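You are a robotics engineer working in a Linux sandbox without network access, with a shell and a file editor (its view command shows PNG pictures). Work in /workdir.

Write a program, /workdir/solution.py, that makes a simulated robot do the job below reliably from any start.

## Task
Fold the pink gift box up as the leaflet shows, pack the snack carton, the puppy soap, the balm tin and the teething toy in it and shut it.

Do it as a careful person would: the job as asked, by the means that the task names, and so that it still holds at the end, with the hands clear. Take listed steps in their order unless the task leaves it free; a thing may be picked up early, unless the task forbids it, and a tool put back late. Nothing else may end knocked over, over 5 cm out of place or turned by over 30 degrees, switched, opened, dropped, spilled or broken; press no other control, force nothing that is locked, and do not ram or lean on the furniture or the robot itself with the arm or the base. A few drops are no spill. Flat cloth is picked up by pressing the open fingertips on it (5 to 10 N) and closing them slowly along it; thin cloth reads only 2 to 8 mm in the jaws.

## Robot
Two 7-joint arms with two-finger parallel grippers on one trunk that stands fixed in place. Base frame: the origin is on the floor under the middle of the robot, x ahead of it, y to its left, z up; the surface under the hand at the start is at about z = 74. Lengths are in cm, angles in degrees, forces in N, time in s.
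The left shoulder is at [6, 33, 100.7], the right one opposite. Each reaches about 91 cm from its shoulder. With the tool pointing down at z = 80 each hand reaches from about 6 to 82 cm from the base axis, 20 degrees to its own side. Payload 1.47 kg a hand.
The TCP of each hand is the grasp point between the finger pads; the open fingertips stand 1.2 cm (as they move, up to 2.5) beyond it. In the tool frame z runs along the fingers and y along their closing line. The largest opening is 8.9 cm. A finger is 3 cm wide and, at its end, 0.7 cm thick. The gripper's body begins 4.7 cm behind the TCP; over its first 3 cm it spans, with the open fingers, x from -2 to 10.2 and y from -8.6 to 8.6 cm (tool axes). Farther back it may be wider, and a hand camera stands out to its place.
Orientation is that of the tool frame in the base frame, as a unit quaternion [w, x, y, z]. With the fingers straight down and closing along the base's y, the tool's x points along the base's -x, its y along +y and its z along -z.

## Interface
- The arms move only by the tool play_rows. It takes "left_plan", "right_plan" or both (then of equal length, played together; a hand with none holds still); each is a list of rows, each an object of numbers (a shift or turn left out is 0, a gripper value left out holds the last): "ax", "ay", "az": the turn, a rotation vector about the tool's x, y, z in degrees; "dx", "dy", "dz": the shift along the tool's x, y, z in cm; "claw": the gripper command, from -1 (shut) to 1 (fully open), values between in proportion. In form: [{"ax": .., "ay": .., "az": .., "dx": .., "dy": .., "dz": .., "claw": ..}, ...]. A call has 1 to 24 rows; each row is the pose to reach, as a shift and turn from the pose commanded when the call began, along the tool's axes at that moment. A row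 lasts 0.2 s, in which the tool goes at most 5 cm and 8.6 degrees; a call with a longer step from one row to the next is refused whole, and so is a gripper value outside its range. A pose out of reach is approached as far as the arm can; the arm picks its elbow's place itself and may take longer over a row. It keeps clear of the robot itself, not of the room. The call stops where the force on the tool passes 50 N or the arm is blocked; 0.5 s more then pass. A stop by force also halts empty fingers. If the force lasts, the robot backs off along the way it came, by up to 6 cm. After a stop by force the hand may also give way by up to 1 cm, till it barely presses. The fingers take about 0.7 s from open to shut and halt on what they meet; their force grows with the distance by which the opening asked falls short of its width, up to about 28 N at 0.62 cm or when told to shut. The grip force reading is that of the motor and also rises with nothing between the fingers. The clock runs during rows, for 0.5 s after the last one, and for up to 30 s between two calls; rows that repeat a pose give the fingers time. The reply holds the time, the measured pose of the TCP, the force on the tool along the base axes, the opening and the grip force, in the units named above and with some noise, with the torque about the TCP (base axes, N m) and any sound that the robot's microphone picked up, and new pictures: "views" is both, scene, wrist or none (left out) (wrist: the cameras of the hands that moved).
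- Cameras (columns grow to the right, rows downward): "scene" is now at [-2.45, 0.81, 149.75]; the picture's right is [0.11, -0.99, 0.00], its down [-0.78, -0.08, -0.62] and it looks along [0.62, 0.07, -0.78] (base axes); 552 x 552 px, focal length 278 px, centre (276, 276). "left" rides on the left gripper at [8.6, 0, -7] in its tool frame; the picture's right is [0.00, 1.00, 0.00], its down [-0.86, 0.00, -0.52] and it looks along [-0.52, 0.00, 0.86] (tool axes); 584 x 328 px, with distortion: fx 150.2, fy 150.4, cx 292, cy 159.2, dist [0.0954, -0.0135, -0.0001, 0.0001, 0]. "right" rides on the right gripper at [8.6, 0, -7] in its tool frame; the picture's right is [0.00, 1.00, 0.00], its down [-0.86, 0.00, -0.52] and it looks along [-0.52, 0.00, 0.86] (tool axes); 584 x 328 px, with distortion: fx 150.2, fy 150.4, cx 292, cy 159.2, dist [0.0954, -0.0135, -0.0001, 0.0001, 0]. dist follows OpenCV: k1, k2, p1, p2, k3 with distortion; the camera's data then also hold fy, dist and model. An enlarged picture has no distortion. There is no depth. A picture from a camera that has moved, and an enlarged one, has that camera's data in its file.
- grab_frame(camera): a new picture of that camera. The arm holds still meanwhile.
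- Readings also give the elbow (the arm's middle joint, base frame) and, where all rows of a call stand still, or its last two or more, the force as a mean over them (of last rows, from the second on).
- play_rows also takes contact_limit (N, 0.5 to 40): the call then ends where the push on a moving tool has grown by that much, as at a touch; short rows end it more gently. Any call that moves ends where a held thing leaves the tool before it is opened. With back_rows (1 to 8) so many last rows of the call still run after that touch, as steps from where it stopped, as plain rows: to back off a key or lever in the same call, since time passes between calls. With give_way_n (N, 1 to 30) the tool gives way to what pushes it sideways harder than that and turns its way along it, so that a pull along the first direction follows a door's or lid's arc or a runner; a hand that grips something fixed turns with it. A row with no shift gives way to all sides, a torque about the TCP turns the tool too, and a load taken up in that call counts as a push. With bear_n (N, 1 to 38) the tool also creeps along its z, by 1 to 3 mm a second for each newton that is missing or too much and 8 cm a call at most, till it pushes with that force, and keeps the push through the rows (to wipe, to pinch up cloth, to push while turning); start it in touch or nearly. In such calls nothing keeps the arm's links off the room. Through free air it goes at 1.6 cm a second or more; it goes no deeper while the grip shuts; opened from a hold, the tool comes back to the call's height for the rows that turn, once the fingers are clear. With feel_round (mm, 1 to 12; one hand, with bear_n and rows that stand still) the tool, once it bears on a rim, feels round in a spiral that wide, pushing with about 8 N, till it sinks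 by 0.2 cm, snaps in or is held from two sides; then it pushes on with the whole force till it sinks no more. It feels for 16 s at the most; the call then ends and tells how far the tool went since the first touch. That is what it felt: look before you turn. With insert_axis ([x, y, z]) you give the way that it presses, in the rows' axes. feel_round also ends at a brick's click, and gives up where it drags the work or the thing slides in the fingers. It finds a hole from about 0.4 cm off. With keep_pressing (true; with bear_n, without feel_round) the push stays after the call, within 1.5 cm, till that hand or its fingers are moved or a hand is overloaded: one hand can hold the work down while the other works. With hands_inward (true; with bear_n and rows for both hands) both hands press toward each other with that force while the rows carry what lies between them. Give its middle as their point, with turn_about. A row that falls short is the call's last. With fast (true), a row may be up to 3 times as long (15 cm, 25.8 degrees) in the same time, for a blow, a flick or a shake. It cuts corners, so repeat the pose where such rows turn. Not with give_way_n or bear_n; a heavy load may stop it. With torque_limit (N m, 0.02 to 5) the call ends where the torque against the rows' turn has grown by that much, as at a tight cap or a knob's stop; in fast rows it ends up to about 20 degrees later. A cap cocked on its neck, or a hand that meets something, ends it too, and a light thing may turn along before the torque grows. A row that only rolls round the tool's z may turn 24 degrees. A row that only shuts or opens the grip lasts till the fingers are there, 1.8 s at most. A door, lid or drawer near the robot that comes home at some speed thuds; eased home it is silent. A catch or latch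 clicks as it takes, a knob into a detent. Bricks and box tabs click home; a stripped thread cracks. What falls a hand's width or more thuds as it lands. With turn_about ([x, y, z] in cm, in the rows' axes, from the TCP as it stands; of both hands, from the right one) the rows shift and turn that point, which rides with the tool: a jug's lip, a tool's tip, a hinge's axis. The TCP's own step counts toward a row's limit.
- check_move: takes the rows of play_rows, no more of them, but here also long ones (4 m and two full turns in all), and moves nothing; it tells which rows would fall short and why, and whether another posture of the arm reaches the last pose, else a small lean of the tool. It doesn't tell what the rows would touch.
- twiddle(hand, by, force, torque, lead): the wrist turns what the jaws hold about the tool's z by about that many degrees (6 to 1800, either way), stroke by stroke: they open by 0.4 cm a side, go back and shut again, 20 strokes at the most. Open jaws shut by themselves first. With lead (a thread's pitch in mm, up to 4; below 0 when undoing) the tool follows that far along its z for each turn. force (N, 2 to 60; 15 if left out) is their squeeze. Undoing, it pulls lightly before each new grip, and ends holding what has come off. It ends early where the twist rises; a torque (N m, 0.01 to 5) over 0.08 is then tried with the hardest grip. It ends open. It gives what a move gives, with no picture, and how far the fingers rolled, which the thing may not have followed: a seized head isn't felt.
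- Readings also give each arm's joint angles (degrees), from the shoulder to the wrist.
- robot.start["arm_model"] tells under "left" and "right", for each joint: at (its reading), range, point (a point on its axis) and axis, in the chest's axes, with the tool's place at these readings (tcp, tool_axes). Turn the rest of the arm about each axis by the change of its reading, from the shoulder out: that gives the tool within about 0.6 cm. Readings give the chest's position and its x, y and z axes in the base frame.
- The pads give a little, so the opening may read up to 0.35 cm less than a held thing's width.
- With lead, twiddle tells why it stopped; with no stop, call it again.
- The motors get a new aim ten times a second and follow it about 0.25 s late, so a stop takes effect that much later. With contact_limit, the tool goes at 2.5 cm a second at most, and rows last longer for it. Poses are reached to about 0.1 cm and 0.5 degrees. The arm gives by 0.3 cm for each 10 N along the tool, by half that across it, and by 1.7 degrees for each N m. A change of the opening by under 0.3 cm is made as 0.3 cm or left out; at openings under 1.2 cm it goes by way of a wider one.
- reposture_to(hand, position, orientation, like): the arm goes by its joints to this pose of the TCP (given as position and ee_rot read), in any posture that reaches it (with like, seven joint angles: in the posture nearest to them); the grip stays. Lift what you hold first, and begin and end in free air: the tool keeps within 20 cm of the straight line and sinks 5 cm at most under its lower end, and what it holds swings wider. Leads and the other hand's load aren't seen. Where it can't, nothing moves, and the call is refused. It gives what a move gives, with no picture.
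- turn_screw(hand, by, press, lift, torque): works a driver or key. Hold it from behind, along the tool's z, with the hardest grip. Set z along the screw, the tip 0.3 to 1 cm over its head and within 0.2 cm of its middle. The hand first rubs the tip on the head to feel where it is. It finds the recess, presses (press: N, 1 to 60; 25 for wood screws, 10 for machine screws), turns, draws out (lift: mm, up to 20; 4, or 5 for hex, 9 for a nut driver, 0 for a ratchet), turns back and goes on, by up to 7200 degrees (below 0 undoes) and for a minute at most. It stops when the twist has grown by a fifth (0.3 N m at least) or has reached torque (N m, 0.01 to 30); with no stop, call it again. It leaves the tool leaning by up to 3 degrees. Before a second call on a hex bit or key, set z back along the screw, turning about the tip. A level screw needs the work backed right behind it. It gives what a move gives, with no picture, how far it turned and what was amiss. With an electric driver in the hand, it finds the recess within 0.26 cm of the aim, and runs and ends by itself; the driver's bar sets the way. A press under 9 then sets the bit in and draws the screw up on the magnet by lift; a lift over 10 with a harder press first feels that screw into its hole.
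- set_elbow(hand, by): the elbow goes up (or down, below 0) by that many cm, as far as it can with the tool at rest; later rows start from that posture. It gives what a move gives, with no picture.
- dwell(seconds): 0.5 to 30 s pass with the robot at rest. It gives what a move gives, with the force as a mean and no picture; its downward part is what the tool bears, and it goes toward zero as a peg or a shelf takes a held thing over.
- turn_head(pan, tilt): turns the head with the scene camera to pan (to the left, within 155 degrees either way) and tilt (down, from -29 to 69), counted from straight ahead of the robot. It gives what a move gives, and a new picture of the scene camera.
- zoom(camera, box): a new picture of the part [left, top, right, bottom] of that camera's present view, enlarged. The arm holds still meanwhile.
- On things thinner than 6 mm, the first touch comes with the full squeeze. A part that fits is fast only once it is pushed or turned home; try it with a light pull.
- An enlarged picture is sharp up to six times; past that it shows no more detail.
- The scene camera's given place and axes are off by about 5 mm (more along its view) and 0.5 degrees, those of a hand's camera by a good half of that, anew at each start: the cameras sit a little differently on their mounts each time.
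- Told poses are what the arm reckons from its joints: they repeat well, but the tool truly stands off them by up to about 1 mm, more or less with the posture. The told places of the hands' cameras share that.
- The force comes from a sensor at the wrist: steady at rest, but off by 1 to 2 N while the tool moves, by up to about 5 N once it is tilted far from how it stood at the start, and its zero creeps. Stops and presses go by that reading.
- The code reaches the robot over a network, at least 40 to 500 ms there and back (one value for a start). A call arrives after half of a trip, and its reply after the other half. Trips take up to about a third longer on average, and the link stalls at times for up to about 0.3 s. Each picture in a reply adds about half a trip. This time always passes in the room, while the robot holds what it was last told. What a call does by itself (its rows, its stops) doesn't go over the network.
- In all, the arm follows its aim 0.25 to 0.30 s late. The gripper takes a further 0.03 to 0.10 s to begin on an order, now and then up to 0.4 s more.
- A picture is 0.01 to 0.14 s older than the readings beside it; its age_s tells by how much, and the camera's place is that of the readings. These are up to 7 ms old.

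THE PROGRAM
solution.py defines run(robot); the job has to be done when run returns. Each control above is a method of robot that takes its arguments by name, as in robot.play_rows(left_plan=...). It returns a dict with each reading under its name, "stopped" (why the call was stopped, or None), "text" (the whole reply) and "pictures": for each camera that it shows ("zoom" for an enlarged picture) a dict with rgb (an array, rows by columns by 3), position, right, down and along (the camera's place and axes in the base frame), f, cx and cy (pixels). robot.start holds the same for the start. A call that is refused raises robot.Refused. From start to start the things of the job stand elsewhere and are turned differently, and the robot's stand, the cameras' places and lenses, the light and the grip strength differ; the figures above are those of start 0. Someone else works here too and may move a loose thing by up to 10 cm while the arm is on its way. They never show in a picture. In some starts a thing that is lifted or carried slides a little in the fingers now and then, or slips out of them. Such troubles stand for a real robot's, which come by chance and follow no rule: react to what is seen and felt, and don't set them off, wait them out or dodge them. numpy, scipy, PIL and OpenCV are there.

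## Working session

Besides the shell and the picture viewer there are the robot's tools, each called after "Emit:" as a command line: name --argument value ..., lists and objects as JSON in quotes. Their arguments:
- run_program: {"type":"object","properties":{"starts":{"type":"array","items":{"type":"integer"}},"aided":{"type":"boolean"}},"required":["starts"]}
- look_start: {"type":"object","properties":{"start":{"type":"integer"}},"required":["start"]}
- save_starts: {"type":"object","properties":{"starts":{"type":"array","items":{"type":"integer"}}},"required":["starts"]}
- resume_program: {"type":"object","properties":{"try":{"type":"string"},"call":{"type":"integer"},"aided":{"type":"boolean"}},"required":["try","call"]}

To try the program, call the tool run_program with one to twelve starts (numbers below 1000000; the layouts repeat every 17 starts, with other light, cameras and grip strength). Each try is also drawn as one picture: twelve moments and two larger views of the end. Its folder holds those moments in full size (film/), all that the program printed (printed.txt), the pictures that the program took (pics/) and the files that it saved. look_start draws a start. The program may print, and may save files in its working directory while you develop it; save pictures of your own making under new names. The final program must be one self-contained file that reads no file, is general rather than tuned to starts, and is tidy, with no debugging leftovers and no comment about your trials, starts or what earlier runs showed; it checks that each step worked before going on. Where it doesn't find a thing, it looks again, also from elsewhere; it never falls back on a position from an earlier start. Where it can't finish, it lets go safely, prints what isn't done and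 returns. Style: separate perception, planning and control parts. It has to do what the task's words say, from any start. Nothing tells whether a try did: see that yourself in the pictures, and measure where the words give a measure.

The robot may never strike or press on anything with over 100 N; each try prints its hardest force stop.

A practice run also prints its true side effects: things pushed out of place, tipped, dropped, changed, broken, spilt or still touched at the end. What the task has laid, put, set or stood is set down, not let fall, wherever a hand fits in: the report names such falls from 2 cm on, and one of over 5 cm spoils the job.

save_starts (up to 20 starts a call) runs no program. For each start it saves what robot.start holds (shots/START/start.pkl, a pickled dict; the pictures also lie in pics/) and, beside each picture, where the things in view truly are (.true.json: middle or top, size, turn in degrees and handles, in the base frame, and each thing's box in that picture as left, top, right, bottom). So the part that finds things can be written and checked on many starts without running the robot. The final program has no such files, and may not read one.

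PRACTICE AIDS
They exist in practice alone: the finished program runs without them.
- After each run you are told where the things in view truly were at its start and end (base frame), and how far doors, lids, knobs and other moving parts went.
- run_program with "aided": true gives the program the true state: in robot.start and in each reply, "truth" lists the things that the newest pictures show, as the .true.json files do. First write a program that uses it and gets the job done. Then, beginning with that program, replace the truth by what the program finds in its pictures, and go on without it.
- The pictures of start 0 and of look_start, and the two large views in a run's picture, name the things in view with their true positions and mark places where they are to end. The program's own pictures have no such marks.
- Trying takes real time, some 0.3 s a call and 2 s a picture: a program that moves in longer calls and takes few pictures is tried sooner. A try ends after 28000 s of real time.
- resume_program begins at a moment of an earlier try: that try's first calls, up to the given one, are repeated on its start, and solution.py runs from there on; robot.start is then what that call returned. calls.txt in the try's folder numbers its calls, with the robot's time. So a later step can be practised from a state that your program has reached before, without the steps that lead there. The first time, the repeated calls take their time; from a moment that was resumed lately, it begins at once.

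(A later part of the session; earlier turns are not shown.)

```bash
cd /workdir; cat src/c_perception.py; cat dev/addon.py dev/x1.py tmp/lg tmp/off.py
```

```text
# ======================================================================================================
# Perception
# ======================================================================================================

def chroma(rgb):
    """Red and blue against green, whatever the brightness."""
    r, g, b = np.moveaxis(rgb, -1, 0)
    return (r - g) / (r + g + 12), (b - g) / (b + g + 12)


def sample(image, pixels, outside=np.nan):
    return map_coordinates(image, [pixels[..., 1], pixels[..., 0]], order=1, cval=outside)


def find_falls(image, pixels, directions, reach):
    """How many pixels along each direction a strong, near fall of the image lies (nan: none in reach)."""
    span = np.ceil(reach.max(initial=0)) + 3
    offsets = np.arange(-span, span + 0.1, 0.5)
    values = sample(image, pixels[:, None] + directions[:, None] * offsets[:, None])
    windows = np.lib.stride_tricks.sliding_window_view(values, 11, axis=1)
    fall, offsets = np.nan_to_num(windows @ (np.arange(5, -6, -1) / 15)), offsets[6:-6]
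    before, peak, after = fall[:, :-2], fall[:, 1:-1], fall[:, 2:]
    nearness = 1.4 - np.abs(offsets) / reach[:, None]
    merit = np.where((peak > 0.25) & (peak >= before) & (peak > after) & (nearness > 0.4), peak * nearness, 0)
    at = np.arange(len(merit)), merit.argmax(axis=1)
    bend = np.maximum(2 * peak[at] - before[at] - after[at], 1e-6)
    return np.where(merit[at] > 0, offsets[at[1]] + 0.25 * (after[at] - before[at]) / bend, np.nan)


class Chart:
    """A grid on a level plane, to see pictures from above; rows run along x and columns along y."""

    def __init__(self, x_range, y_range, z=TABLE, cell=0.5):
        self.corner, self.cell = vec(x_range[0], y_range[0]), cell
        self.x, self.y = np.meshgrid(np.arange(*x_range, cell), np.arange(*y_range, cell), indexing='ij')
        self.points = np.dstack([self.x, self.y, np.full_like(self.x, z)])

    @classmethod
    def around(cls, point, radius, cell):
        x, y, z = point
        return cls((x - radius, x + radius), (y - radius, y + radius), z, cell)

    def pixels(self, points):
        return ((points[..., :2] - self.corner) / self.cell)[..., ::-1]

    def show(self, view, image):
        return cv2.remap(image, view.project(self.points).astype(np.float32), None, cv2.INTER_LINEAR)

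    def draw(self, polygons):
        mask = np.zeros(self.x.shape, np.uint8)
        for polygon in polygons:
            cv2.fillPoly(mask, [np.round(self.pixels(polygon) * 16).astype(np.int32)], 1, shift=4)
        return mask


class Camera:
    """What is learnt about a camera: how it sits on its mount, and how the grey table looks in it."""

    def __init__(self, name, picture, play):
        self.name, self.play, self.mount, self.grey = name, vec(*play), np.zeros(6), None
        self.f, self.centre = picture['f'], vec(picture['cx'], picture['cy'])
        self.size = vec(*picture['rgb'].shape[1::-1])
        self.radial = picture.get('dist', (0, 0))[:2]

    def balance(self, colours):
        """Take the table's colour from the greyest of these, if there are enough."""
        colours = colours[colours.min(axis=1) > 70]
        vividness = np.hypot(*chroma(colours if self.grey is None else colours * (170 / self.grey)))
        grey = colours[vividness <= (np.percentile(vividness, 35) if self.grey is None else 0.025)]
        if len(grey) > 200 or self.grey is None:
            self.grey = np.median(grey, axis=0)

    def window(self, points, margin):
        """The part of the picture that holds points given in the camera's axes, and a margin round them."""
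        points = np.vstack([points + margin * vec(sign, sign, 0) for sign in (1, -1)])
        slopes = np.clip(points[:, :2] / np.maximum(points[:, 2:], 1), -1.6, 1.6)
        r2 = (slopes ** 2).sum(axis=1, keepdims=True)
        pixels = self.centre + self.f * slopes * (1 + self.radial[0] * r2 + self.radial[1] * r2 ** 2)
        low = np.clip(pixels.min(axis=0), 0, self.size - 30)
        return [int(value) for value in (*low, *np.clip(pixels.max(axis=0), low + 30, self.size))]


class View:
    """An undistorted picture, with the balls that cover the arms at that moment."""

    def __init__(self, camera, picture, hull):
        self.camera, self.hull = camera, np.array(hull)
        self.f, self.centre = picture['f'], vec(picture['cx'], picture['cy']) - 0.5
        self.told = Pose(np.array(picture['position']),
                         np.column_stack([picture['right'], picture['down'], picture['along']]))
        rgb = cv2.GaussianBlur(picture['rgb'].astype(np.float32), (0, 0), 0.8)
        camera.balance(Chart((50, 85), (-35, 55), cell=1).show(self, rgb).reshape(-1, 3))
        self.rgb = rgb * (170 / camera.grey)
        r, g, b = np.moveaxis(self.rgb, -1, 0)
        self.pink = np.clip((r - g + np.minimum(0, b - g + 3)) / 36, 0, 1.2)

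    def pose(self):
        mount = self.camera.mount
        return Pose(self.told.p + self.told.R @ mount[:3], self.told.R @ from_turn(mount[3:]))

    def project(self, points):
        eye, R, _ = self.pose()
        local = (points - eye) @ R
        return self.centre + self.f * local[..., :2] / np.maximum(local[..., 2:], 0.1)

    def drop(self, points, z=TABLE):
        """Where the lines of sight through points meet a level plane."""
        eye = self.pose().p
        return eye + (points - eye) * ((z - eye[2]) / (points[..., 2:] - eye[2]))

    def scale(self, points):
        """Pixels per cm."""
        eye, R, _ = self.pose()
        return self.f / np.maximum((points - eye) @ R[:, 2], 0.1)

    def shows(self, points):
        """Which points are in the picture and not in line with an arm."""
        eye, R, _ = self.pose()
        pixels, rays = self.project(points), unit(points - eye)
        shown = ((pixels > 2) & (pixels < vec(*self.pink.shape[::-1]) - 3)).all(axis=-1)
        offsets, radii = self.hull[:, :3] - eye, self.hull[:, 3]
        cones = np.sqrt(np.maximum(0, 1 - (radii / norm(offsets)) ** 2))
        shown &= (rays @ unit(offsets).T < cones).all(axis=-1)
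        if self.camera.name != 'scene':
            across, down, along = np.moveaxis(rays @ R, -1, 0)
            between_fingers = (np.abs(across) < 0.3 * along) & (down < 0.7 * along)
            shown &= (down < 0.14 * along) | between_fingers
        return shown


class Edges:
    """The points of the box at which pink should end in a view: its outline, and its grey cut edges."""

    def __init__(self, box, view, panels=None):
        chosen = np.isin(BLANK.owners, panels) if panels else slice(None)
        flat, owners, eye = BLANK.points[chosen], BLANK.owners[chosen], view.pose().p
        face, outward = box.panel_R[owners, :, 2], box.turn(BLANK.normals[chosen], owners)
        facing = (unit(eye - box.carry(flat, owners)) * face).sum(axis=1)
        flat = flat + np.outer(np.sign(facing), HALF_CARD * Z)
        points = box.carry(flat, owners)
        rays, distance, along = unit(points - eye), norm(points - eye), np.cross(face, outward)
        aside = unit(np.cross(rays, along)) * np.sign(facing)[:, None]
        behind = box.depth(eye, unit(points + 0.3 * aside - eye)) - distance
        cut_shows = BLANK.is_cut[chosen] & ((rays * outward).sum(axis=1) < -0.55) & (behind > 1)
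        keep = (view.shows(points) & (np.abs(facing) > 0.08) & (np.isinf(behind) | cut_shows)
                & (box.depth(eye, rays) > distance - 0.5))
        self.view, self.flat, self.owners, points = view, flat[keep], owners[keep], points[keep]
        self.pixels, self.scale = view.project(points), view.scale(points)
        normals = unit(view.project(points + 0.1 * along[keep]) - self.pixels)[:, ::-1] * (1, -1)
        out = view.project(points + 0.1 * aside[keep]) - self.pixels
        self.normals = normals * np.sign((normals * out).sum(axis=1))[:, None]
        self.offsets = np.zeros(len(points))

    def match(self, reach):
        """Note for each point how far outward the nearest end of pink lies (nan: none within reach)."""
        self.offsets = find_falls(self.view.pink, self.pixels, self.normals, reach * self.scale) / self.scale
        return self

    def misfit(self, box):
        moved = self.view.project(box.carry(self.flat, self.owners)) - self.pixels
        return ((moved * self.normals).sum(axis=1) / self.scale - self.offsets)[~np.isnan(self.offsets)]

    def support(self, reach=0.2):
        """How many of the points are borne out by the picture, and how many there are."""
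        return int(np.isfinite(self.match(reach).offsets).sum()), len(self.offsets)


def robust_step(misfit, values, spread):
    """Improve values, each counted in its own uncertainty from 0, so that most misfits vanish."""
    errors = misfit(values)
    J = np.column_stack([(misfit(values + 1e-3 * e) - errors) / 1e-3 for e in np.eye(len(values))])
    step = np.zeros(len(values))
    for _ in range(6):
        weighted = J.T / (spread ** 2 * (1 + ((errors + J @ step) / spread) ** 2) ** 2)
        step = -np.linalg.solve(weighted @ J + np.eye(len(values)), weighted @ errors + values)
    return values + step


def fit_box(box, views, panels=None, calibrate=False):
    """Fit the box's place and its loose creases to views; to calibrate, also the cameras' mounts."""
    creases = box.loose_creases()
    names = ['x', 'y', 'yaw', *creases]
    play = vec(2, 2, 4, *[6] * len(creases))
    cameras = list({view.camera: None for view in views}) if calibrate else []

    def build(values):
        for camera, mount in zip(cameras, values[len(names):].reshape(-1, 6)):
            camera.mount = mount * camera.play
        return box.changed({name: box[name] + value * p for name, value, p in zip(names, values, play)})

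    def misfit(values):
        guess = build(values)
        return np.concatenate([edges.misfit(guess) for edges in matches])

    best = np.concatenate([np.zeros(len(names))] + [camera.mount / camera.play for camera in cameras])
    for reach in (2.0, 1.4, 0.9, 0.5, 0.3, 0.3):
        matches = [Edges(build(best), view, panels).match(reach) for view in views]
        best = robust_step(misfit, best, 0.5 * reach)
    return build(best)


def fits(box, view):
    found, count = Edges(box, view).support()
    return found >= max(40, 0.55 * count)


def scan_crease(box, view, name):
    """The box with that angle of one crease which the picture bears out best."""
    def merit(angle):
        found, count = Edges(box.changed({name: angle}), view, BLANK.carried_by(name)).support(0.25)
        return found - 0.4 * count - 0.01 * abs(angle - box[name])

    angles = np.arange(0, 106, 1.0) if name in ('front', 'back', 'lid') else np.arange(-40, 131, 3.0)
    return box.changed({name: max(angles, key=merit)})


def measure_box(box, view, unknown):
    """Fit the box near where it was, with no guess for the angles of the unknown creases."""
    if unknown:
        moved = {i for name in unknown for i in BLANK.carried_by(name)}
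        box = fit_box(box, [view], [i for i in range(len(BLANK.names)) if i not in moved])
    for name in unknown:
        box = scan_crease(box, view, name)
    return fit_box(box, [view])


def match_outline(view, image, chart, centre, radius, yaws, outlines):
    """Slide and turn a shape that stands at centre over a chart, till it covers what is positive in image.

    Gives how well it does (1 at best) and its place.
    """
    shown = view.shows(chart.points)
    evidence = np.where(shown, chart.show(view, image), 0).astype(np.float32)
    patch = Chart.around(centre, radius, chart.cell)
    rim, results = np.ones([2 * round(0.07 * radius / chart.cell) + 1] * 2, np.uint8), []
    for yaw in yaws:
        shape = patch.draw(outlines(yaw))
        template = (2.0 * shape - cv2.dilate(shape, rim)).astype(np.float32)
        _, merit, _, (column, row) = cv2.minMaxLoc(cv2.matchTemplate(evidence, template, cv2.TM_CCORR))
        results.append((merit, np.abs(template).sum(), chart.x[row, column], chart.y[row, column], yaw))
    merit, area, x, y, yaw = max(results)
    return merit / max(area, 1), Frame(x + radius, y + radius, yaw, centre[2])


def search_box(box, view):
    """Look all over the table for the outline of the box, folded as it is."""
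    def outlines(yaw):
        return [view.drop(outline) for outline in box.changed({'yaw': yaw}).outlines()]

    chart = Chart((0, 130), (-50, 90))
    _, found = match_outline(view, 2 * view.pink - 1, chart, box.origin, 35, range(-270, 90, 4), outlines)
    return box.changed(found.place())


def surface_around(view, point):
    """What a thing lies on, by the colour next to it."""
    ring = point + np.column_stack([disc(4), np.zeros(24)])
    red, blue = (sample(image, view.project(ring)) for image in chroma(view.rgb))
    votes = {'table': np.hypot(red, blue) < 0.04, 'board': (red > 0) & (blue < -0.1),
             'box': (red > 0.06) & (blue > -0.04)}
    return max(votes, key=lambda name: votes[name].sum())


def find_good(good, view, chart):
    """Find a good within a chart by its colour, and fit its outline; None if it isn't there."""
    red, blue = chroma(view.rgb)
    own = ((red > good.red[0]) & (red < good.red[1]) & (blue > good.blue[0]) & (blue < good.blue[1])
           & (view.rgb.max(axis=2) > 45)).astype(np.float32)
    paler = (red * np.mean(good.red) >= -0.01) & (blue > -0.07 - 0.9 * np.maximum(red, 0) - 2 * (red < -0.02))
    label = good.labelled & paler & (view.pink < 0.5) & (view.rgb.max(axis=2) > 110)
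    image = np.maximum(2 * own - 1, np.where(label, 0.5, -1)).astype(np.float32)

    def fit(place, reach, cell, yaws):
        def outlines(yaw):
            frame = Frame(*place.origin[:2], yaw, place.origin[2])
            prisms = [frame.to_base([(*corner, z) for corner in part for z in (0, good.height)])
                      for part in good.parts]
            return [cv2.convexHull(view.drop(prism, frame.origin[2])[:, :2].astype(np.float32))[:, 0]
                    for prism in prisms]

        return match_outline(view, image, Chart.around(place.origin, 6.5 + reach, cell), place.origin, 6.5,
                             yaws, outlines)

    density = cv2.GaussianBlur(chart.show(view, own) * view.shows(chart.points), (0, 0), 2 / chart.cell)
    candidates = []
    while density.max() > 0.06 and len(candidates) < 4:
        peak = chart.points.reshape(-1, 3)[density.argmax()]
        density[norm(chart.points - peak) < 7] = 0
        candidates.append(fit(Frame(*peak[:2], 0, SURFACES['board']), 3, 0.2, range(0, 180, 10)))
    if not candidates:
        return None
    _, place = max(candidates, key=lambda candidate: candidate[0])
    on = surface_around(view, place.origin)
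    place = Frame(*view.drop(place.origin, SURFACES[on])[:2], place.yaw, SURFACES[on])
    merit, place = fit(place, 1, 0.07, place.yaw + np.arange(-10.5, 11, 1.5))
    return Sighting(place, on) if merit > 0.25 else None


def find_table_edge(view):
    """A frame on the table's near edge, headed like a box whose front is along it; None if not seen."""
    chart = Chart((25, 70), (-30, 55), cell=0.2)
    rgb = cv2.blur(chart.show(view, view.rgb), (5, 1))
    light = rgb.mean(axis=2)
    table = (np.hypot(*chroma(rgb)) < 0.04) & (light > 100) & view.shows(chart.points)
    table_beyond = np.all([np.roll(table, -rows, axis=0) for rows in range(3, 25, 3)], axis=0)
    rise = (np.roll(light, -1, axis=0) - np.roll(light, 1, axis=0)) / (light + 10)
    evidence = np.clip(rise, 0, 0.3) * table_beyond
    ys, xs, lines = chart.y[0, ::3], np.arange(30, 62, 0.1), []
    for turn in np.arange(-5, 5.1, 0.2):
        points = np.dstack(np.broadcast_arrays(xs[:, None] - (ys - 20) * sin(turn), ys))
        merit = sample(evidence, chart.pixels(points), 0).mean(axis=1)
        lines.append((merit.max(), xs[merit.argmax()], turn))
    merit, x, turn = max(lines)
    return Frame(x, 20, turn - 90) if merit > 0.015 else None


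class Clutter:
    """Everything on the table but the box, as a map of distances."""

    def __init__(self, view, box, edge):
        self.chart = chart = Chart((10, 115), (-45, 80))
        rgb = chart.show(view, cv2.GaussianBlur(view.rgb, (0, 0), 1))
        light = rgb.mean(axis=2)
        contrast = cv2.morphologyEx(light, cv2.MORPH_GRADIENT, np.ones((3, 3), np.uint8)) / (light + 10)
        card = cv2.dilate(chart.draw([view.drop(outline) for outline in box.outlines()]), np.ones((7, 7)))
        taken = (((np.hypot(*chroma(rgb)) > 0.07) | (contrast > 0.15)) & view.shows(chart.points)
                 & (card == 0) & (edge.to_local(chart.points)[..., 1] > 1.5))
        _, labels, stats, _ = cv2.connectedComponentsWithStats(taken.astype(np.uint8))
        taken &= stats[labels, cv2.CC_STAT_AREA] > 20
        self.distances = cv2.distanceTransform((~taken).astype(np.uint8), cv2.DIST_L2, 5) * chart.cell

    def distance(self, points):
        return sample(self.distances, self.chart.pixels(points), 0)




# ---------------- dev add-on
import inspect, pickle, builtins, traceback, time
np.set_printoptions(precision=2, suppress=True, linewidth=200)
_LOG=open('log.txt','w'); _CL=open('detail.txt','w'); _PK=open('views.pkl','wb')
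def log(*a): s=' '.join(map(str,a)); builtins.print(s,file=_LOG,flush=True); builtins.print('#',s,file=_CL,flush=True)
class D: n=0; T={}; A={}; bench=None; view=None; USE_TRUTH=False
_NM={'front wall':'front','back wall':'back','lid':'lid','tuck flap':'flap'}
for s_ in('right','left'):
    for a_,b_ in(('front ear',)*2,('back ear',)*2,('outer wall','outer'),('wall top','top'),('inner wall','inner'),('lid wing','wing')): _NM[s_+' '+a_]=s_+' '+b_
def short(n): return n if ' ' not in n else n[0].upper()+''.join(w[0] for w in n.split()[1:])
def caller():
    f=inspect.currentframe(); o=[]
    while f:
        if type(f.f_locals.get('self')).__name__ in('Bench','Folder','Packer','Closer') and f.f_code.co_name not in('move','shift','run','<lambda>','_track','roll','<genexpr>'): o.append(f.f_code.co_name)
        f=f.f_back
    return '.'.join(o[::-1])
_call0=Link.call
def _call(self,control,**k):
    try: r=_call0(self,control,**k)
    except self.robot.Refused as e: D.n+=1; log(D.n,caller(),'REFUSED',str(e)[:200]); raise
    D.n+=1; ch=[]
    for t in r.get('truth') or []:
        o=D.T.get(t['name']); D.T[t['name']]=t
        if 'now' in t:
            n=_NM[t['name'][14:]]
            if abs(t['now']-D.A.get(n,0))>1.4: ch.append('%s=%.0f'%(short(n),t['now'])); D.A[n]=t['now']
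        elif o and 'centre' in t and (norm(vec(*o['centre'])-t['centre'])>.11 or o.get('tilt')!=t.get('tilt')): ch.append('%s(%s,%s,%s y%d t%s)'%(t['name'].split()[-1],*t['centre'],t['yaw'],t.get('tilt')))
    skip=('stops so far','t:','left_','right_','chest','head pan','left joints allow','right joints allow')
    ex=' | '.join(l for l in r['text'].split('\n') if l and not l.startswith(skip)) if control!='zoom' else ''
    ex=ex.replace("the force on the tool changed by as much as was asked; the commanded pose now lies on the row's line, as far along as the tool got",'TOUCH').replace('; the commanded pose is now the measured one','')
    h='left' if 'left_plan' in k else 'right' if 'right_plan' in k else k.get('hand')
    if control!='zoom': builtins.print(D.n,caller(),*([h[0].upper(),'F%.0f,%.0f,%.0f'%tuple(r[h+'_ft_force']),'w%.2f'%r[h+'_width']] if h else [control]),*ch,file=_CL,flush=True)
    if ex: log(D.n,caller(),ex[:150])
    return r
Link.call=_call
_move0=Hand.move
def _move(self,way,*a,**k):
    way=list(way); goal=self._rows(way,4,7.5)[-1]; ok=_move0(self,way,*a,**k); e=norm(self.pose().p-goal.p); er=norm(to_turn(self.pose().R.T@goal.R))
    if ok and 'bear_n' not in k and (e>1.2 or er>5): log(D.n,caller(),self.name,'SHORT %.1f cm %.0f deg'%(e,er),self.reading('joint angles').round())
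    return ok
Hand.move=_move
_look0=Link.look
def _look(self,name,*a,**k):
    v=D.view=_look0(self,name,*a,**k); b=D.bench
    pickle.dump(dict(n=D.n,who=caller(),name=name,hull=v.hull,cams={n:dict(c.__dict__) for n,c in self.cameras.items()},state=b and b.box and b.box.state,edge=b and b.edge and b.edge.place(),truth=dict(D.T),hands={s:tuple(h.pose()) for s,h in self.hands.items()}),_PK); _PK.flush()
    return v
Link.look=_look
def boxerr(box):
    t=D.T.get('pink gift box')
    return 'e(%.2f %.2f %.1f)'%(*(box.origin[:2]-t['centre'][:2]),wrap(box.yaw-t['yaw'])) if t else ''
_track0=Bench.track
def _track(self,*u,**k):
    b=_track0(self,*u,**k); tr={_NM[n[14:]]:t['now'] for n,t in D.T.items() if 'now' in t}
    an=['%s=%.0f%s'%(short(n),b[n],'/%.0f'%tr[n] if n in tr else '') for n in BLANK.names[1:] if n in u or (n in tr and abs(tr[n]-b[n])>5 and n in b.loose_creases())]
    log(D.n,caller(),'%.1f %.1f %.1f'%(*self.work.to_local(b.origin)[:2],wrap(b.yaw-self.work.yaw)),boxerr(b),'%d/%d'%Edges(b,D.view).support(),*an)
    return b
Bench.track=_track
_init0=Bench.__init__
def _init(self,*a): _init0(self,*a); D.bench=self
Bench.__init__=_init
_fits0=fits
def fits(box,view):
    ok=_fits0(box,view)
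    if not ok: log(D.n,caller(),'NOFIT',view.camera.name,Edges(box,view).support(),boxerr(box))
    return ok
_survey0=Bench.survey
def _survey(self):
    _survey0(self); log('edge %.1f %.1f work'%(self.edge.origin[0],self.edge.yaw),self.work.origin[:2],boxerr(self.box))
    cv2.imwrite('clutter.png',np.clip(self.clutter.distances*40,0,255).astype(np.uint8)[::-1,::-1])
Bench.survey=_survey
def print(*a): log('PRINT',*a); builtins.print(*a)
def guarded(f):
    def run(robot):
        try: f(robot)
        except Exception: log(traceback.format_exc()[-900:])
        log('END calls',D.n,'t',D.bench and D.bench.link.readings['t'])
    return run
_fg0=find_good
def find_good(good,view,chart):
    g=_fg0(good,view,chart); t=D.T.get(good.name)
    log(D.n,caller(),good.name.split()[1],*([g.on,D.bench.box.to_local(g.frame.origin)[:2]]+(['e',g.frame.origin[:2]-t['centre'][:2],'%.0f'%wrap(g.frame.yaw-t['yaw'],180)] if t else []) if g else ['NOT FOUND']))
    return g
_holds0=Packer.holds
def _holds(self): builtins.print('   grip',self.hand.reading('gripper_force'),self.hand.pose().w,file=_CL); return _holds0(self)
Packer.holds=_holds
@guarded
def run(robot):
    b=Bench(Link(robot)); b.survey(); Folder(b).run(); Packer(b).run(); Closer(b).run()
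#!/bin/bash
# lg run [from-line-pattern]
grep -v -e "left the tool" -e '^  ' -e '^$' /workdir/runs/$1/log.txt | cut -c1-${CUT:-140} | sed 's/slide_blank/sb/; s/stopped in row/row/; s/ (the readings are from after the stop)//'
import pickle,json,glob,time,sys
exec(''.join(open(f).read() for f in sorted(glob.glob('/workdir/src/*.py'))))
np.set_printoptions(precision=2,suppress=True,linewidth=200)
def load(run):
    d='/workdir/runs/'+run; f=open(d+'/views.pkl','rb'); o=[]
    while True:
        try: o.append(pickle.load(f))
        except Exception: break
    P=sorted(glob.glob(d+'/pics/*_zoom.png'),key=lambda p:int(p.split('/')[-1].split('_')[0]))[-len(o):]
    for r,p in zip(o,P): r['file']=p
    return {r['n']:r for r in o}
def view(r,fresh=False,cam=None):
    c=cam
    if c is None:
        c=Camera.__new__(Camera); c.__dict__.update(r['cams'][r['name']])
        if fresh: c.grey=None
    p=json.load(open(r['file'][:-4]+'.json')); p['rgb']=cv2.imread(r['file'])[...,::-1]
    v=View(c,p,r['hull']); v.raw=p['rgb']; return v
def overlay(v,box=None,pink=False,tag=''):
    im=cv2.cvtColor((v.pink*255).astype(np.uint8),cv2.COLOR_GRAY2BGR) if pink else np.clip(v.raw*(170/v.camera.grey),0,255).astype(np.uint8)[...,::-1].copy()
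    if box is not None:
        e=Edges(box,v); e.support()
        for p,o in zip(e.pixels,e.offsets): cv2.circle(im,tuple(np.round(p*8).astype(int)),12,(0,0,255) if np.isnan(o) else (0,200,0),-1,cv2.LINE_AA,3)
    cv2.putText(im,str(tag),(5,22),0,.8,(0,255,255),2); return im
def save(ims,cols=3,size=552):
    ims=[cv2.resize(i,(size,size*i.shape[0]//i.shape[1]),interpolation=cv2.INTER_AREA) for i in ims]; h=max(i.shape[0] for i in ims)
    ims=[np.pad(i,((0,h-i.shape[0]),(0,0),(0,0))) for i in ims]
    while len(ims)%cols: ims.append(ims[0]*0)
    cv2.imwrite('/workdir/tmp/a.png',np.vstack([np.hstack(ims[i:i+cols]) for i in range(0,len(ims),cols)]))
```

```bash
cd /workdir; ls runs | tail -12; tmp/lg 039_start5
```

```text
031_start5
032_start5
033_start5
034_start5
035_start5
036_start5
037_start5
038_start1
038_start12
038_start6
039_start1
039_start5
edge 39.6 -90.0 work [41.6 18. ] e(-0.45 -0.37 0.3)
9 sb.hover -4.1 13.5 2.3 e(-0.44 -0.24 0.3) 291/333
13 sb -0.5 3.6 0.4 e(-0.33 -0.16 -0.6) 230/287
15 sb 0.1 0.0 -0.1 e(-0.26 -0.19 -0.1) 246/288
17 sb 0.1 -0.2 -0.2 e(-0.29 -0.15 -0.2) 251/288
18 calibrate 0.1 -0.2 -0.2 e(-0.29 -0.15 -0.2) 253/288
33 start_back_wall.hover -0.2 -0.3 -0.0 e(0.01 0.06 0.2) 375/386
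35 start_back_wall.hover -0.2 -0.3 -0.0 e(0.01 0.09 0.2) 250/279
45 start_back_wall -0.1 -0.4 -2.3 e(-0.03 0.02 -0.1) 250/279 back=9/7
47 start_back_wall right SHORT 2.1 cm 1 deg [ 38.  33.  15. 113.  26.  17. 115.]
48 start_back_wall 0.1 -0.4 -4.0 e(0.00 0.01 0.2) 269/298 back=33/32
50 set_back_wall.hold.hover 0.1 -0.4 -4.3 e(0.08 0.06 -0.1) 342/350 flap=-4/1
53 set_back_wall.hold 0.1 -0.4 -4.6 e(0.01 -0.01 0.6) 338/342 flap=-4/1
56 set_back_wall left SHORT 1.3 cm 1 deg [  8.   8.   0. 141.  37.  35. -27.]
59 set_back_wall left SHORT 1.3 cm 1 deg [  3.  18. -14. 111.  54.  79. -40.]
62 set_back_wall 0.2 -0.5 -4.5 e(-0.02 0.03 -0.3) 370/378 back=88/129
68 hold.hover 0.2 -0.5 -4.5 e(-0.01 -0.01 -0.3) 309/324
71 hold 0.2 -0.4 -4.5 e(0.06 0.00 0.7) 301/313
82 set_front_wall 0.2 -0.1 -3.4 e(0.10 0.00 -0.2) 288/383 front=79/113 Lfe=-15/-28 Rfe=-17/-28
93 set_front_wall 0.2 -0.0 -3.4 e(0.07 0.04 -0.2) 286/383 front=79/114 Lfe=-15/-29 Rfe=-18/-29
104 set_front_wall 0.1 0.0 -3.3 e(0.01 0.08 -0.1) 390/401 front=115/114
113 fold_ear 0.0 -0.1 -3.9 e(0.05 0.07 0.3) 398/413 Rbe=89/90
122 fold_ear 0.1 0.6 -0.0 e(0.06 -0.00 0.2) 379/389 Rfe=-7/-8
131 fold_ear 0.1 0.5 0.2 e(0.05 -0.04 0.4) 381/390 Rfe=83/84
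134  left SHORT 1.5 cm 1 deg [ 10.  -6.  -8. 150.  40.  40.  55.]
138 hold.hover -0.1 -0.1 0.6 e(0.10 0.02 -0.2) 443/454
141 hold -0.3 0.1 0.4 e(0.08 -0.04 0.6) 388/404
150 fold_ear -0.3 0.1 0.5 e(0.03 0.02 0.7) 379/397 Lbe=90/90
159 fold_ear -0.4 0.2 0.4 e(0.07 0.08 0.6) 365/382 Lfe=93/92
164 straighten_back_wall -0.4 0.2 0.3 e(-0.01 -0.02 0.5) 356/372 back=89/90
168 roll_side.touch_side_edge row 14 (left hand): TOUCH
184 lock_side heard: click, click
186 lock_side -0.5 0.2 0.3 e(0.05 0.03 0.5) 255/265 Rw=4/-1
193  -0.4 0.2 -0.0 e(0.05 -0.04 0.2) 357/371
196  -0.3 0.3 0.1 e(0.07 0.02 0.3) 357/366
200 roll_side.touch_side_edge row 14 (right hand): TOUCH
215 lock_side heard: click, click
217 lock_side -0.3 0.3 0.1 e(-0.03 0.05 0.3) 180/191 Rfe=83/90
220 lock_side right SHORT 1.5 cm 1 deg [ 93.  25. -39. 119.   5.  33.  53.]
230  1.5 7.2 -0.1 e(0.05 0.11 0.1) 340/364
234 pack.search carton board [40.45 11.02] e [0.45 0.08] 0
237 pack.approach carton board [40.43 10.47] e [-0.1  0.1] -1
244 pack.lay 1.5 7.2 -0.1 e(0.05 0.09 0.1) 344/363
245 pack.lay right hand out of reach, approached as far as the arm can: row 13 (row 13: joint 1 at its end (1 is at the shoulder); short by 
245 pack.lay right SHORT 4.1 cm 1 deg [175. -77. -90.  98. -98.  96. -89.]
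246 pack.lay right hand out of reach, approached as far as the arm can: row 2 (row 2: joint 1 at its end (1 is at the shoulder); short by 0.
247 pack.lay REFUSED row 1 steps farther than a row can; nothing moved
~~~~~~~~~~~^^^^^^^^^^^^^^^^^^^^^^^^^^^^^^^^^^^^^^^^^^^^^^^^^^^^^^^^^^
Refused: row 1 steps farther than a row can; nothing moved
END calls 247 t 610.3
```

```bash
cd /workdir; grep -v '^#' runs/039_start5/detail.txt | sed -n 22,100p | cut -c1-150
```

```text
37 start_back_wall R F0,0,0 w0.00 box(41.7,18.1,74.2 y-90 t1)
38 start_back_wall R F0,0,0 w0.00 box(41.6,18.1,74.4 y-90 t9)
39 start_back_wall L F-0,-0,0 w0.00 box(41.5,18.0,74.4 y-91 t9)
40 start_back_wall R F0,0,-0 w0.00
41 start_back_wall R F0,0,-0 w0.00
42 start_back_wall.travel R F0,0,-0 w0.00 box(41.4,18.0,74.4 y-92 t8)
43 start_back_wall R F1,0,0 w0.00 box(41.4,18.0,74.3 y-92 t5) back=2 lid=2
44 start_back_wall R F-5,-6,28 w0.00 box(41.6,18.1,74.1 y-92 t0) back=7 lid=5
46 start_back_wall L F-0,-0,0 w0.00 box(41.8,18.1,74.1 y-94 t0) back=33 lid=1
47 start_back_wall R F0,0,0 w0.00 box(41.6,17.9,74.1 y-94 t0)
49 set_back_wall.hold.hover.travel R F0,1,0 w4.96 box(41.5,17.8,74.2 y-94 t0)
51 set_back_wall.hold R F0,0,-0 w4.96
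52 set_back_wall.hold R F-3,-3,29 w5.24 box(41.6,17.9,74.2 y-95 t0)
54 set_back_wall L F1,-1,0 w0.00 lid=8 back=124
55 set_back_wall L F1,1,2 w0.00 back=126 lid=1
56 set_back_wall L F4,-1,17 w0.00 box(41.5,17.9,74.1 y-94 t0) back=142 Lbe=-10 Rbe=-10
57 set_back_wall dwell back=149 Lbe=-31 Rbe=-31
58 set_back_wall L F0,-0,0 w0.00 Rbe=-16 lid=3 back=129
59 set_back_wall L F-0,-0,0 w0.00 Lbe=-16
60 set_back_wall R F1,0,-1 w4.91 box(41.5,17.8,74.1 y-94 t0)
61 set_back_wall R F1,0,-1 w4.91
63  L F-0,-0,0 w0.00 back=89
64 park R F1,0,-1 w4.91
65 park.travel R F0,0,-1 w0.00
66 park.travel L F0,-0,0 w0.00
67 hold.hover.travel L F0,0,0 w0.00 lid=1
69 hold L F0,-0,0 w0.00 back=86
70 hold L F-6,-0,30 w0.00
72 set_front_wall.travel R F-1,0,-1 w0.00
73 set_front_wall R F-0,0,-0 w0.00
74 set_front_wall R F-1,0,-0 w0.00
75 set_front_wall R F-4,-1,-1 w0.00 box(41.7,17.7,74.1 y-94 t0) front=95
76 set_front_wall R F-8,-7,16 w0.00 front=149 Rfe=-34 Lfe=-34
77 set_front_wall dwell front=152 Rfe=-51 Lfe=-51
78 set_front_wall R F-1,0,-1 w0.00 front=113 Rfe=-28 Lfe=-28
79 set_front_wall R F-1,0,-1 w0.00
80 set_front_wall.park R F-0,0,-1 w0.00
81 set_front_wall.park.travel R F0,0,-1 w0.00
83 set_front_wall.travel R F-1,0,-1 w0.00
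84 set_front_wall R F-1,0,-1 w0.00
85 set_front_wall R F-1,0,-1 w0.00
86 set_front_wall R F-4,-3,6 w0.00 front=149 Rfe=-39 Lfe=-39
87 set_front_wall R F-8,-6,15 w0.00 Rfe=-51 front=153 Lfe=-51
88 set_front_wall dwell
89 set_front_wall R F-1,0,-1 w0.00 front=114 Rfe=-29 Lfe=-29
90 set_front_wall R F-1,0,-1 w0.00
91 set_front_wall.park R F-0,0,-1 w0.00
92 set_front_wall.park.travel R F0,0,-0 w0.00
94 set_front_wall.travel R F-1,0,-1 w0.00
95 set_front_wall R F-1,0,-1 w0.00
96 set_front_wall R F-1,0,-1 w0.00
97 set_front_wall R F-6,-3,6 w0.00 Rfe=-44 front=151 Lfe=-44
98 set_front_wall R F-11,-8,18 w0.00 Rfe=-53 front=153 Lfe=-53
99 set_front_wall dwell
100 set_front_wall R F-0,0,-1 w0.00 front=114 Rfe=-30 Lfe=-30
101 set_front_wall R F-1,0,-1 w0.00
102 set_front_wall.park R F-1,-0,-1 w0.00
103 set_front_wall.park.travel R F0,0,-1 w0.00
105 fold_ear.travel R F0,0,-1 w0.00
106 fold_ear R F1,0,-1 w0.00
107 fold_ear R F1,-3,4 w0.00 Rbe=111 back=84 Rfe=-35
108 fold_ear R F3,-8,10 w0.00 box(41.9,17.9,74.1 y-94 t0) Rbe=149 back=81 front=122 Rfe=-30
109 fold_ear dwell
110 fold_ear R F0,0,-1 w0.00 Rbe=90 front=114 Rfe=-10
111 fold_ear R F0,0,-1 w0.00
112 fold_ear R F0,0,-1 w0.00
114 fold_ear.travel R F0,0,-0 w1.28
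115 fold_ear R F0,0,-1 w1.28
116 fold_ear R F-2,-2,0 w3.60 box(42.5,17.9,74.1 y-90 t0) Rfe=-7 front=132
117 fold_ear R F-2,-1,0 w2.04
118 fold_ear dwell
119 fold_ear R F-1,1,2 w5.20 Rfe=0 front=134
120 fold_ear R F0,0,-1 w5.03 front=114 Rfe=-8
121 fold_ear R F0,0,-1 w5.03 front=96
123 fold_ear.travel R F0,0,-1 w1.24 front=92
124 fold_ear R F0,0,-1 w1.24
125 fold_ear R F0,-1,-1 w3.52 Rfe=121 front=86
126 fold_ear R F-1,-2,-1 w1.84 Rfe=154 front=92
127 fold_ear dwell Rfe=152 front=91
```

```bash
cd /workdir; ls runs; grep -n -i "front" runs/026_start5/log.txt | cut -c1-170 | head -30; cat dev/st.py | head -120
```

```text
002_start0
003_start5
004_start5
005_start5
006_start5
007_start5
008_start5
009_start5
010_start5
011_start5
012_start5
013_start5
014_start5
015_start5
016_start5
017_start5
018_start5
019_start5
020_start5
021_start5
022_start5
023_start5
024_start5
025_start12
025_start22
025_start39
025_start8
026_start5
027_start5
028_start5
029_start5
030_start5
031_start5
032_start5
033_start5
034_start5
035_start5
036_start5
037_start5
038_start1
038_start12
038_start6
039_start1
039_start5
25:[60] 30 [ 0.14 -2.4  -4.1 ] 41.9 19.5 -91  front=27
26:[62] 164 [ 7.55 -8.67 15.9 ] 42.0 19.5 -90  front=150 fearR=-37 fearL=-37
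28:[64] held [ 5.2  -5.71 13.7 ] 42.0 19.5 -90  fearR=-51 front=153 fearL=-51
29:[65] rel [-0.09 -0.6  -0.4 ] 42.0 19.5 -90  front=91 fearL=-28 fearR=-28
37:[82] pre fearR [ 62  18   0 139  31   4 122] [ 2.  -7.9  5. ] 42.7 20.0 -89  fearR=-81 front=97
38:[83] 90 [ 3.1 -8.1  9.5] 43.2 20.1 -85  fearR=-84 front=161 fearL=-76
39:[84] top [ 67  29 -13 111  13  38 136] [ 0.7 -2.5 -1.6] 43.2 20.1 -85  fearR=-120 front=151 fearL=-53
42:[88] rel [-0.3 -0.3 -1.1] 43.3 20.0 -84  front=94 fearR=-71 fearL=-38
51:[113] pre fearL [ 15 -16 -11 175  52  17  51] [-0.61 -0.04  0.  ] 43.1 20.3 -85  fearL=-98 front=90
52:[114] 90 [-1.29  0.14  0.4 ] 43.1 20.3 -85  fearL=-94 front=89 bearL=88
53:[115] top [  7  -7   3 160   6  27 100] [-10.95  -6.59   1.5 ] 43.9 19.8 -83  fearL=-140 front=97
56:[119] rel [0.02 0.2  0.2 ] 43.9 19.8 -83  front=93 fearL=-84
NM={'front wall':'front','back wall':'back','lid':'lid','tuck flap':'flap'}
for s_,n_ in(('right','R'),('left','L')):
    for a_,b_ in(('front ear','fear'),('back ear','bear'),('outer wall','outer'),('wall top','top'),('inner wall','inner'),('lid wing','wing')): NM[s_+' '+a_]=b_+n_
HAND={1:'right',-1:'left'}
class Job:
    def __init__(s,robot):
        s.b=setup(robot); s.A={}; s.w={h:s.b.last[h+'_width'] for h in('left','right')}
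        if 'pink gift box' not in s.b.T: s.b.call('grab_frame',camera='scene')
        s.upd()
    def upd(s): s.B=boxof(s.b)
    def rep(s,tag='',h=None):
        b=s.b; o=[]
        for t in b.last.get('truth') or []:
            if 'now' in t:
                n=NM[t['name'][14:]]
                if abs(t['now']-s.A.get(n,0))>.9: o.append('%s=%.0f'%(n,t['now'])); s.A[n]=t['now']
        t=b.T['pink gift box']
        print('[%d]'%b.n,tag,*(s.B.R.T@b.force(k) for k in('left','right') if h in(k,'both')),*t['centre'][:2],int(t['yaw']),'t%s'%t['tilt'] if t['tilt'] else '',*o)
    def look(s,tag,pt=(0,2,6),half=20,cam='scene'):
        b=s.b; pic=b.zoom(cam,s.B(*pt),half); b.last['truth']=b.lastpic.get('truth')
        im=pic['rgb'][...,::-1].copy(); cv2.putText(im,'%d %s'%(b.n,tag),(5,25),0,.9,(0,255,255),2); cv2.imwrite('s%03d.png'%b.n,im); s.rep('look '+str(tag))
    def T(s,W): return (s.B(*W[0]),s.B.R@W[1],W[2])
    def go(s,h,W,**k): return s.b.go(h,[s.T(w) for w in ([W] if isinstance(W,tuple) else W)],**k)
    def now(s,h): p,R=s.b.pose(h); return (s.B.R.T@(p-s.B.o),s.B.R.T@R,None)
    def axis(s,h,d): return [float(v) for v in s.b.cmd[h][1].T@s.B.d(*d)]
    def up(s,h,z): p=s.b.cmd[h][0]; s.b.go(h,(V(p[0],p[1],max(p[2],74+z)),None))
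    def back_off(s,h,d): p,R=s.b.cmd[h]; s.b.go(h,(p-R[:,2]*d,None))
    def jump(s,h,W): W=s.T(W); s.b.go(h,(None,None,W[2])); jump(s.b,h,W[0],W[1])
    def q(s,h): return np.round(s.b.last[h+'_joint angles']).astype(int)
    def park(s,sg,z=16):
        h=HAND[sg]; s.up(h,z); s.jump(h,(V(sg*27,-4,z),tilt(sg*15,0,90-60*sg),0))
    def hold(s,sg,u,v,w=0,t=25,F=30,z=10,lv=0):
        h=HAND[sg]; W=hold_pose(sg,u,v,w,t,lv=lv)
        s.jump(h,shift(W,0,0,z)); s.go(h,W)
        s.b.go(h,[(None,None)]*4,bear_n=F,insert_axis=s.axis(h,(0,0,-1)),keep_pressing=True,give_way_n=1); s.rep('hold',h); s.upd()
    def dwell(s,t): s.b.call('dwell',seconds=t)
    def drag(s,x,y,yaw,F=10,step=.5):
        h='left'; R=tilt(0,0,180); w=8.9; c=(0,6)
        s.jump(h,tip_at((*c,5),R,w)); s.go(h,tip_at((*c,.5),R,w))
        s.b.go(h,[(None,None)]*3,bear_n=F); W=s.now(h); o=s.B.o[:2]; d=V(x,y)-o
        s.B=BoxF(o+d*1.12+unit(d)*.6,yaw); s.go(h,W,bear_n=F,step=step,turn=4); s.rep('drag',h); s.up(h,4); s.upd()
    def back(s):
        L,R='left','right'
        s.jump(L,shift(back_pose(3,0,4),0,0,5)); s.go(L,back_pose(8,0,4))
        W=tip_at((4,-9,.5),tilt(15,0,60)); s.jump(R,shift(W,0,0,6)); s.go(R,W); s.go(R,shift(W,0,0,-.9),step=.25); s.rep('tipped',R)
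        s.go(L,back_pose(8),step=1); s.look('under',(0,8,2),25)
        s.go(R,shift(W,0,0,.5),step=.3); s.up(R,7); s.upd(); s.hold(1,2,0,z=4)
        s.go(L,[back_pose(a) for a in np.arange(10,31,3)]); s.rep('30',L)
        s.go(L,[back_pose(a) for a in np.arange(35,86,5)]); s.rep('85',L); s.look('85',(0,8,8),25)
        s.go(L,[back_pose(a) for a in np.arange(80,29,-10)]); s.rep('rel',L)
        s.up(R,6); s.hold(1,18.5,1.3,5,z=4)
        s.go(L,[back_pose(a) for a in np.arange(35,131,5)]); s.rep('130',L)
        s.go(L,[back_press(128,r) for r in (17,12,8,4.6)],step=1.5); s.rep('slid',L); s.look('slid',(0,0,6),25)
        s.go(L,[back_press(a) for a in np.arange(130,161,3)]); s.rep('160',L); s.look('160',(0,0,6),25); s.dwell(15); s.rep('held',L)
        s.go(L,[back_press(a) for a in np.arange(155,124,-5)]+[back_press(a,4.6,-4.5,lv) for a,lv in((110,18),(95,33),(80,45))],step=1); s.rep('rel',L)
        s.back_off(L,8); s.go(L,shift(s.now(L),-12,0,0))
        s.park(1); s.park(-1); s.upd()
    def front(s):
        h='right'; W=front_pose(-12)
        s.jump(h,shift(W,0,-2,10)); s.go(h,shift(W,0,-2,3)); s.go(h,[shift(W,0,-2,0),W],step=.5,contact_limit=8); s.rep('under %s'%s.q(h),h)
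        s.go(h,[front_pose(a) for a in np.arange(-8,31,4)]); s.rep('30',h)
        s.go(h,[front_pose(a) for a in list(np.arange(35,141,5))+list(np.arange(143,165,3))]); s.rep('164',h); s.look('164'); s.dwell(15); s.rep('held',h)
        s.go(h,[front_pose(a) for a in np.arange(155,59,-8)]+[shift(front_pose(60),0,-2,6)]); s.rep('rel',h); s.upd()
    def ear(s,sg,fb,top=150,t=15):
        h=HAND[sg]; n=('fear' if fb<0 else 'bear')+('R' if sg>0 else 'L'); P=lambda a: (bear_pose if fb>0 else fear_pose)(sg,a)
        W=P(-40)
        if fb>0: s.jump(h,shift(W,sg*8,1,8)); s.go(h,[shift(W,sg*5,1.5,.3),shift(W,0,1.5,.1),W],step=2)
        else: s.jump(h,shift(W,0,-1.5,7)); s.go(h,[shift(W,0,-1.5,0),W],step=2)
        s.rep('pre %s %s'%(n,s.q(h)),h)
        s.go(h,[P(a) for a in np.arange(-36,91,7)]); s.rep('90',h)
        s.go(h,[P(a) for a in np.linspace(95,top,10)]); s.rep('top %s'%s.q(h),h); s.look(n); s.dwell(t); s.rep('held',h)
        if fb>0: s.go(h,[P(a) for a in np.linspace(top,85,9)])
        else: s.go(h,[P(a) for a in np.linspace(top,85,9)])
        s.back_off(h,9); s.rep('rel',h); s.upd()
        s.go(h,shift(s.now(h),sg*6,0,1))
    def upright(s):
        h='left'; P=back_pose
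        s.jump(h,P(74,0,10)); s.go(h,P(74)); s.go(h,[P(85),P(96)],step=.8); s.rep('upright',h); s.go(h,[P(76),P(76,0,12)],step=2); s.rep('rel',h)
    def post(s,h,W):
        W=s.T(W); s.b.go(h,(None,None,W[2])); q=s.b.kin[h].best(W[0],W[1],h); t=s.b.last['t']; q0=s.q(h)
        try: r=s.b.repost(h,W[0],W[1],q); print('post',q0,q.round(),s.q(h),'%.1f s'%(r['t']-t),s.b.extra(r))
        except s.b.r.Refused as e: print('refused',q0,e); jump(s.b,h,W[0],W[1])
```

```bash
cd /workdir; grep -v '^#' runs/039_start5/detail.txt | sed -n 101,215p | cut -c1-150
```

```text
128 fold_ear R F0,-0,-1 w5.17 Rfe=88
129 fold_ear R F0,0,-1 w5.12 Rfe=84
130 fold_ear R F0,0,-1 w5.12
132 park R F0,0,-1 w5.12
133 park.travel R F0,0,-1 w0.00
134  L F-0,-0,0 w0.00 box(41.8,18.1,74.1 y-89 t0)
135 park L F0,-0,1 w0.00
136 park.travel L F-0,-0,0 w0.00
137 hold.hover.travel R F0,0,-1 w0.00
139 hold R F0,0,-1 w0.00
140 hold R F-5,-6,27 w0.00 box(42.0,18.3,74.1 y-90 t0)
142 fold_ear.travel L F0,0,0 w0.00
143 fold_ear L F0,-0,0 w0.00
144 fold_ear L F-1,0,1 w0.00 Lbe=115 back=89
145 fold_ear L F-0,1,1 w0.00 Lbe=150 back=86
146 fold_ear dwell
147 fold_ear L F-0,-0,0 w0.00 Lbe=90 back=83
148 fold_ear L F-0,-0,0 w0.00
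149 fold_ear L F-1,0,0 w0.00
151 fold_ear.travel L F-0,0,0 w1.28
152 fold_ear L F0,0,0 w1.28
153 fold_ear L F0,1,0 w3.93 Lfe=115 front=85
154 fold_ear L F-1,2,0 w1.96 Lfe=153 front=92
155 fold_ear dwell
156 fold_ear L F0,-0,0 w5.17 Lfe=92 front=90
157 fold_ear L F-0,0,0 w5.17
158 fold_ear L F-0,0,0 w5.17
160 straighten_back_wall.travel L F-0,-0,1 w0.00
161 straighten_back_wall L F-0,-0,-0 w0.00
162 straighten_back_wall L F1,0,1 w0.00 back=92 lid=5
163 straighten_back_wall L F-0,-0,1 w0.00 back=90 lid=1
165 roll_side.touch_side_edge.travel L F-0,0,1 w4.44
166 roll_side.touch_side_edge L F0,0,0 w4.44
167 roll_side.touch_side_edge L F0,-0,0 w4.44
168 roll_side.touch_side_edge L F0,1,0 w4.44
169 roll_side L F0,3,1 w4.40 Li=15 Lt=37
170 roll_side L F1,2,1 w4.40 Lt=42
171 roll_side L F0,2,1 w4.44 Lt=127 Li=10 Lo=4
172 roll_side dwell
173 roll_side L F0,1,1 w4.44 Lt=122 Li=6 Lo=1
174 roll_side L F1,2,-0 w4.49 Lt=92 Li=3 Lo=74
175 roll_side L F1,2,-0 w4.52 Lo=90
176 roll_side L F-3,3,11 w2.81 Li=58 Lt=100
177  R F2,1,8 w0.00
178 lock_side L F-7,6,17 w2.45 box(42.3,18.3,74.2 y-90 t0) Li=75 Lt=88 Lbe=91
179 lock_side L F-4,-2,12 w1.89 Li=94 Lt=75 Lbe=90
180 lock_side L F1,-4,0 w1.00 box(42.1,18.6,74.2 y-89 t0) Lfe=90 Li=109 Lt=71
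181 lock_side L F-1,-5,3 w0.95 box(42.3,18.5,74.2 y-90 t0) Li=107 Lt=73
182 lock_side L F-1,-3,4 w0.95
183 lock_side L F-0,-4,3 w0.95
184 lock_side L F-0,0,0 w3.04 box(42.2,18.6,74.1 y-90 t0) Li=98 Lt=81
185 lock_side L F0,0,1 w3.04
187 lock_side L F0,0,1 w0.00
188 lock_side L F-10,0,27 w0.00 Lt=94 Li=86
189 lock_side L F-0,0,0 w0.00
190  R F1,0,-1 w0.00 box(42.2,18.4,74.1 y-90 t0)
191 park R F1,-0,-1 w0.00
192 park.travel R F1,0,-1 w0.00
194 pinch_side L F-0,0,0 w2.99
195 pinch_side L F-0,0,0 w0.95 box(42.2,18.3,74.2 y-90 t0)
197 roll_side.touch_side_edge.travel R F0,0,-1 w4.49
198 roll_side.touch_side_edge R F0,0,-1 w4.49
199 roll_side.touch_side_edge R F1,0,-1 w4.49
200 roll_side.touch_side_edge R F1,-1,-1 w4.44 box(42.2,18.4,74.2 y-90 t0)
201 roll_side R F-1,-3,0 w4.40 box(42.3,18.5,74.2 y-89 t0) Ri=14 Rt=30
202 roll_side R F-0,-3,-0 w4.44 Rt=37
203 roll_side R F0,-2,0 w4.49 Rt=126 Ri=10 Ro=6
204 roll_side dwell
205 roll_side R F1,-1,0 w4.49 Rt=119 Ri=6 Ro=4
206 roll_side R F0,-2,-1 w4.52 Rt=92 Ri=3 Rfe=88 Ro=73
207 roll_side R F0,-1,-1 w4.49 Rt=93 Ro=88
208 roll_side R F0,-1,5 w2.64 Rfe=90 Ri=58 Rt=100 Ro=90
209 lock_side R F-0,-4,5 w2.31 Ri=72 Rt=90
210 lock_side R F-1,-0,2 w0.95 Rt=71 Ri=109
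211 lock_side R F-1,4,1 w0.95
212 lock_side R F-1,3,1 w0.95
213 lock_side R F-1,4,1 w0.95
214 lock_side R F-0,5,0 w0.95
215 lock_side R F0,-0,-1 w2.96 box(42.3,18.4,74.2 y-90 t0) Rt=81 Ri=98
216 lock_side R F-0,-0,-1 w2.96
218 lock_side R F0,0,-1 w0.00
219 lock_side R F-5,-7,24 w0.00 Rt=94 Ri=86
220 lock_side R F-0,0,-1 w0.00
221  L F-0,0,0 w0.95 box(49.2,16.4,74.2 y-90 t0)
222  L F0,0,0 w2.96
223  R F-0,0,-1 w0.00
224  R F0,-0,-0 w0.00
225 park.travel R F1,-0,-1 w0.00
226  L F-1,0,0 w2.96
227  L F-0,0,0 w2.96
228 park L F-0,0,0 w2.96
229 park.travel L F0,-0,1 w0.00
231 pack.search R F0,-0,-1 w0.00
232 pack.search R F0,-0,-1 w8.87
233 pack.search R F0,-0,-1 w8.87
235 pack.approach R F1,-1,-0 w8.87
236 pack.approach R F1,-0,-1 w8.87
238 pack.pick R F0,-1,-1 w5.85
239 pack.pick R F0,-0,-1 w5.85
240 pack.pick R F0,-0,-1 w4.17
   grip 10.7 4.17
241 pack.pick R F0,-0,-1 w4.17 carton(59.8,-23.9,78.7 y-160 t0)
242 pack.lay R F-0,-0,-1 w4.17 carton(47.7,-12.3,78.5 y-57 t1)
243 pack.lay R F-0,-0,-1 w4.17 carton(48.1,-11.6,78.6 y0 t1)
   grip 10.4 4.17
245 pack.lay R F-0,-0,-1 w4.17 carton(49.8,9.2,82.5 y0 t7)
   grip 10.8 4.17
246 pack.lay R F-0,-0,-1 w4.17 carton(49.9,9.1,82.3 y0 t7)
  File "solution.py", line 1650, in _move
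    way=list(way); goal=self._rows(way,4,7.5)[-1]; ok=_move0(self,way,*a,**k); e=norm(self.pose().p-goal.p); er=norm(to_turn(self.pose().R.T@goal.R))
                                                      ~~~~~~^^^^^^^^^^^^^^^^^
  File "solution.py", line 996, in move
    reply = self.link.call('play_rows', **plan, **options)
  File "solution.py", line 1631, in _call
    try: r=_call0(self,control,**k)
```

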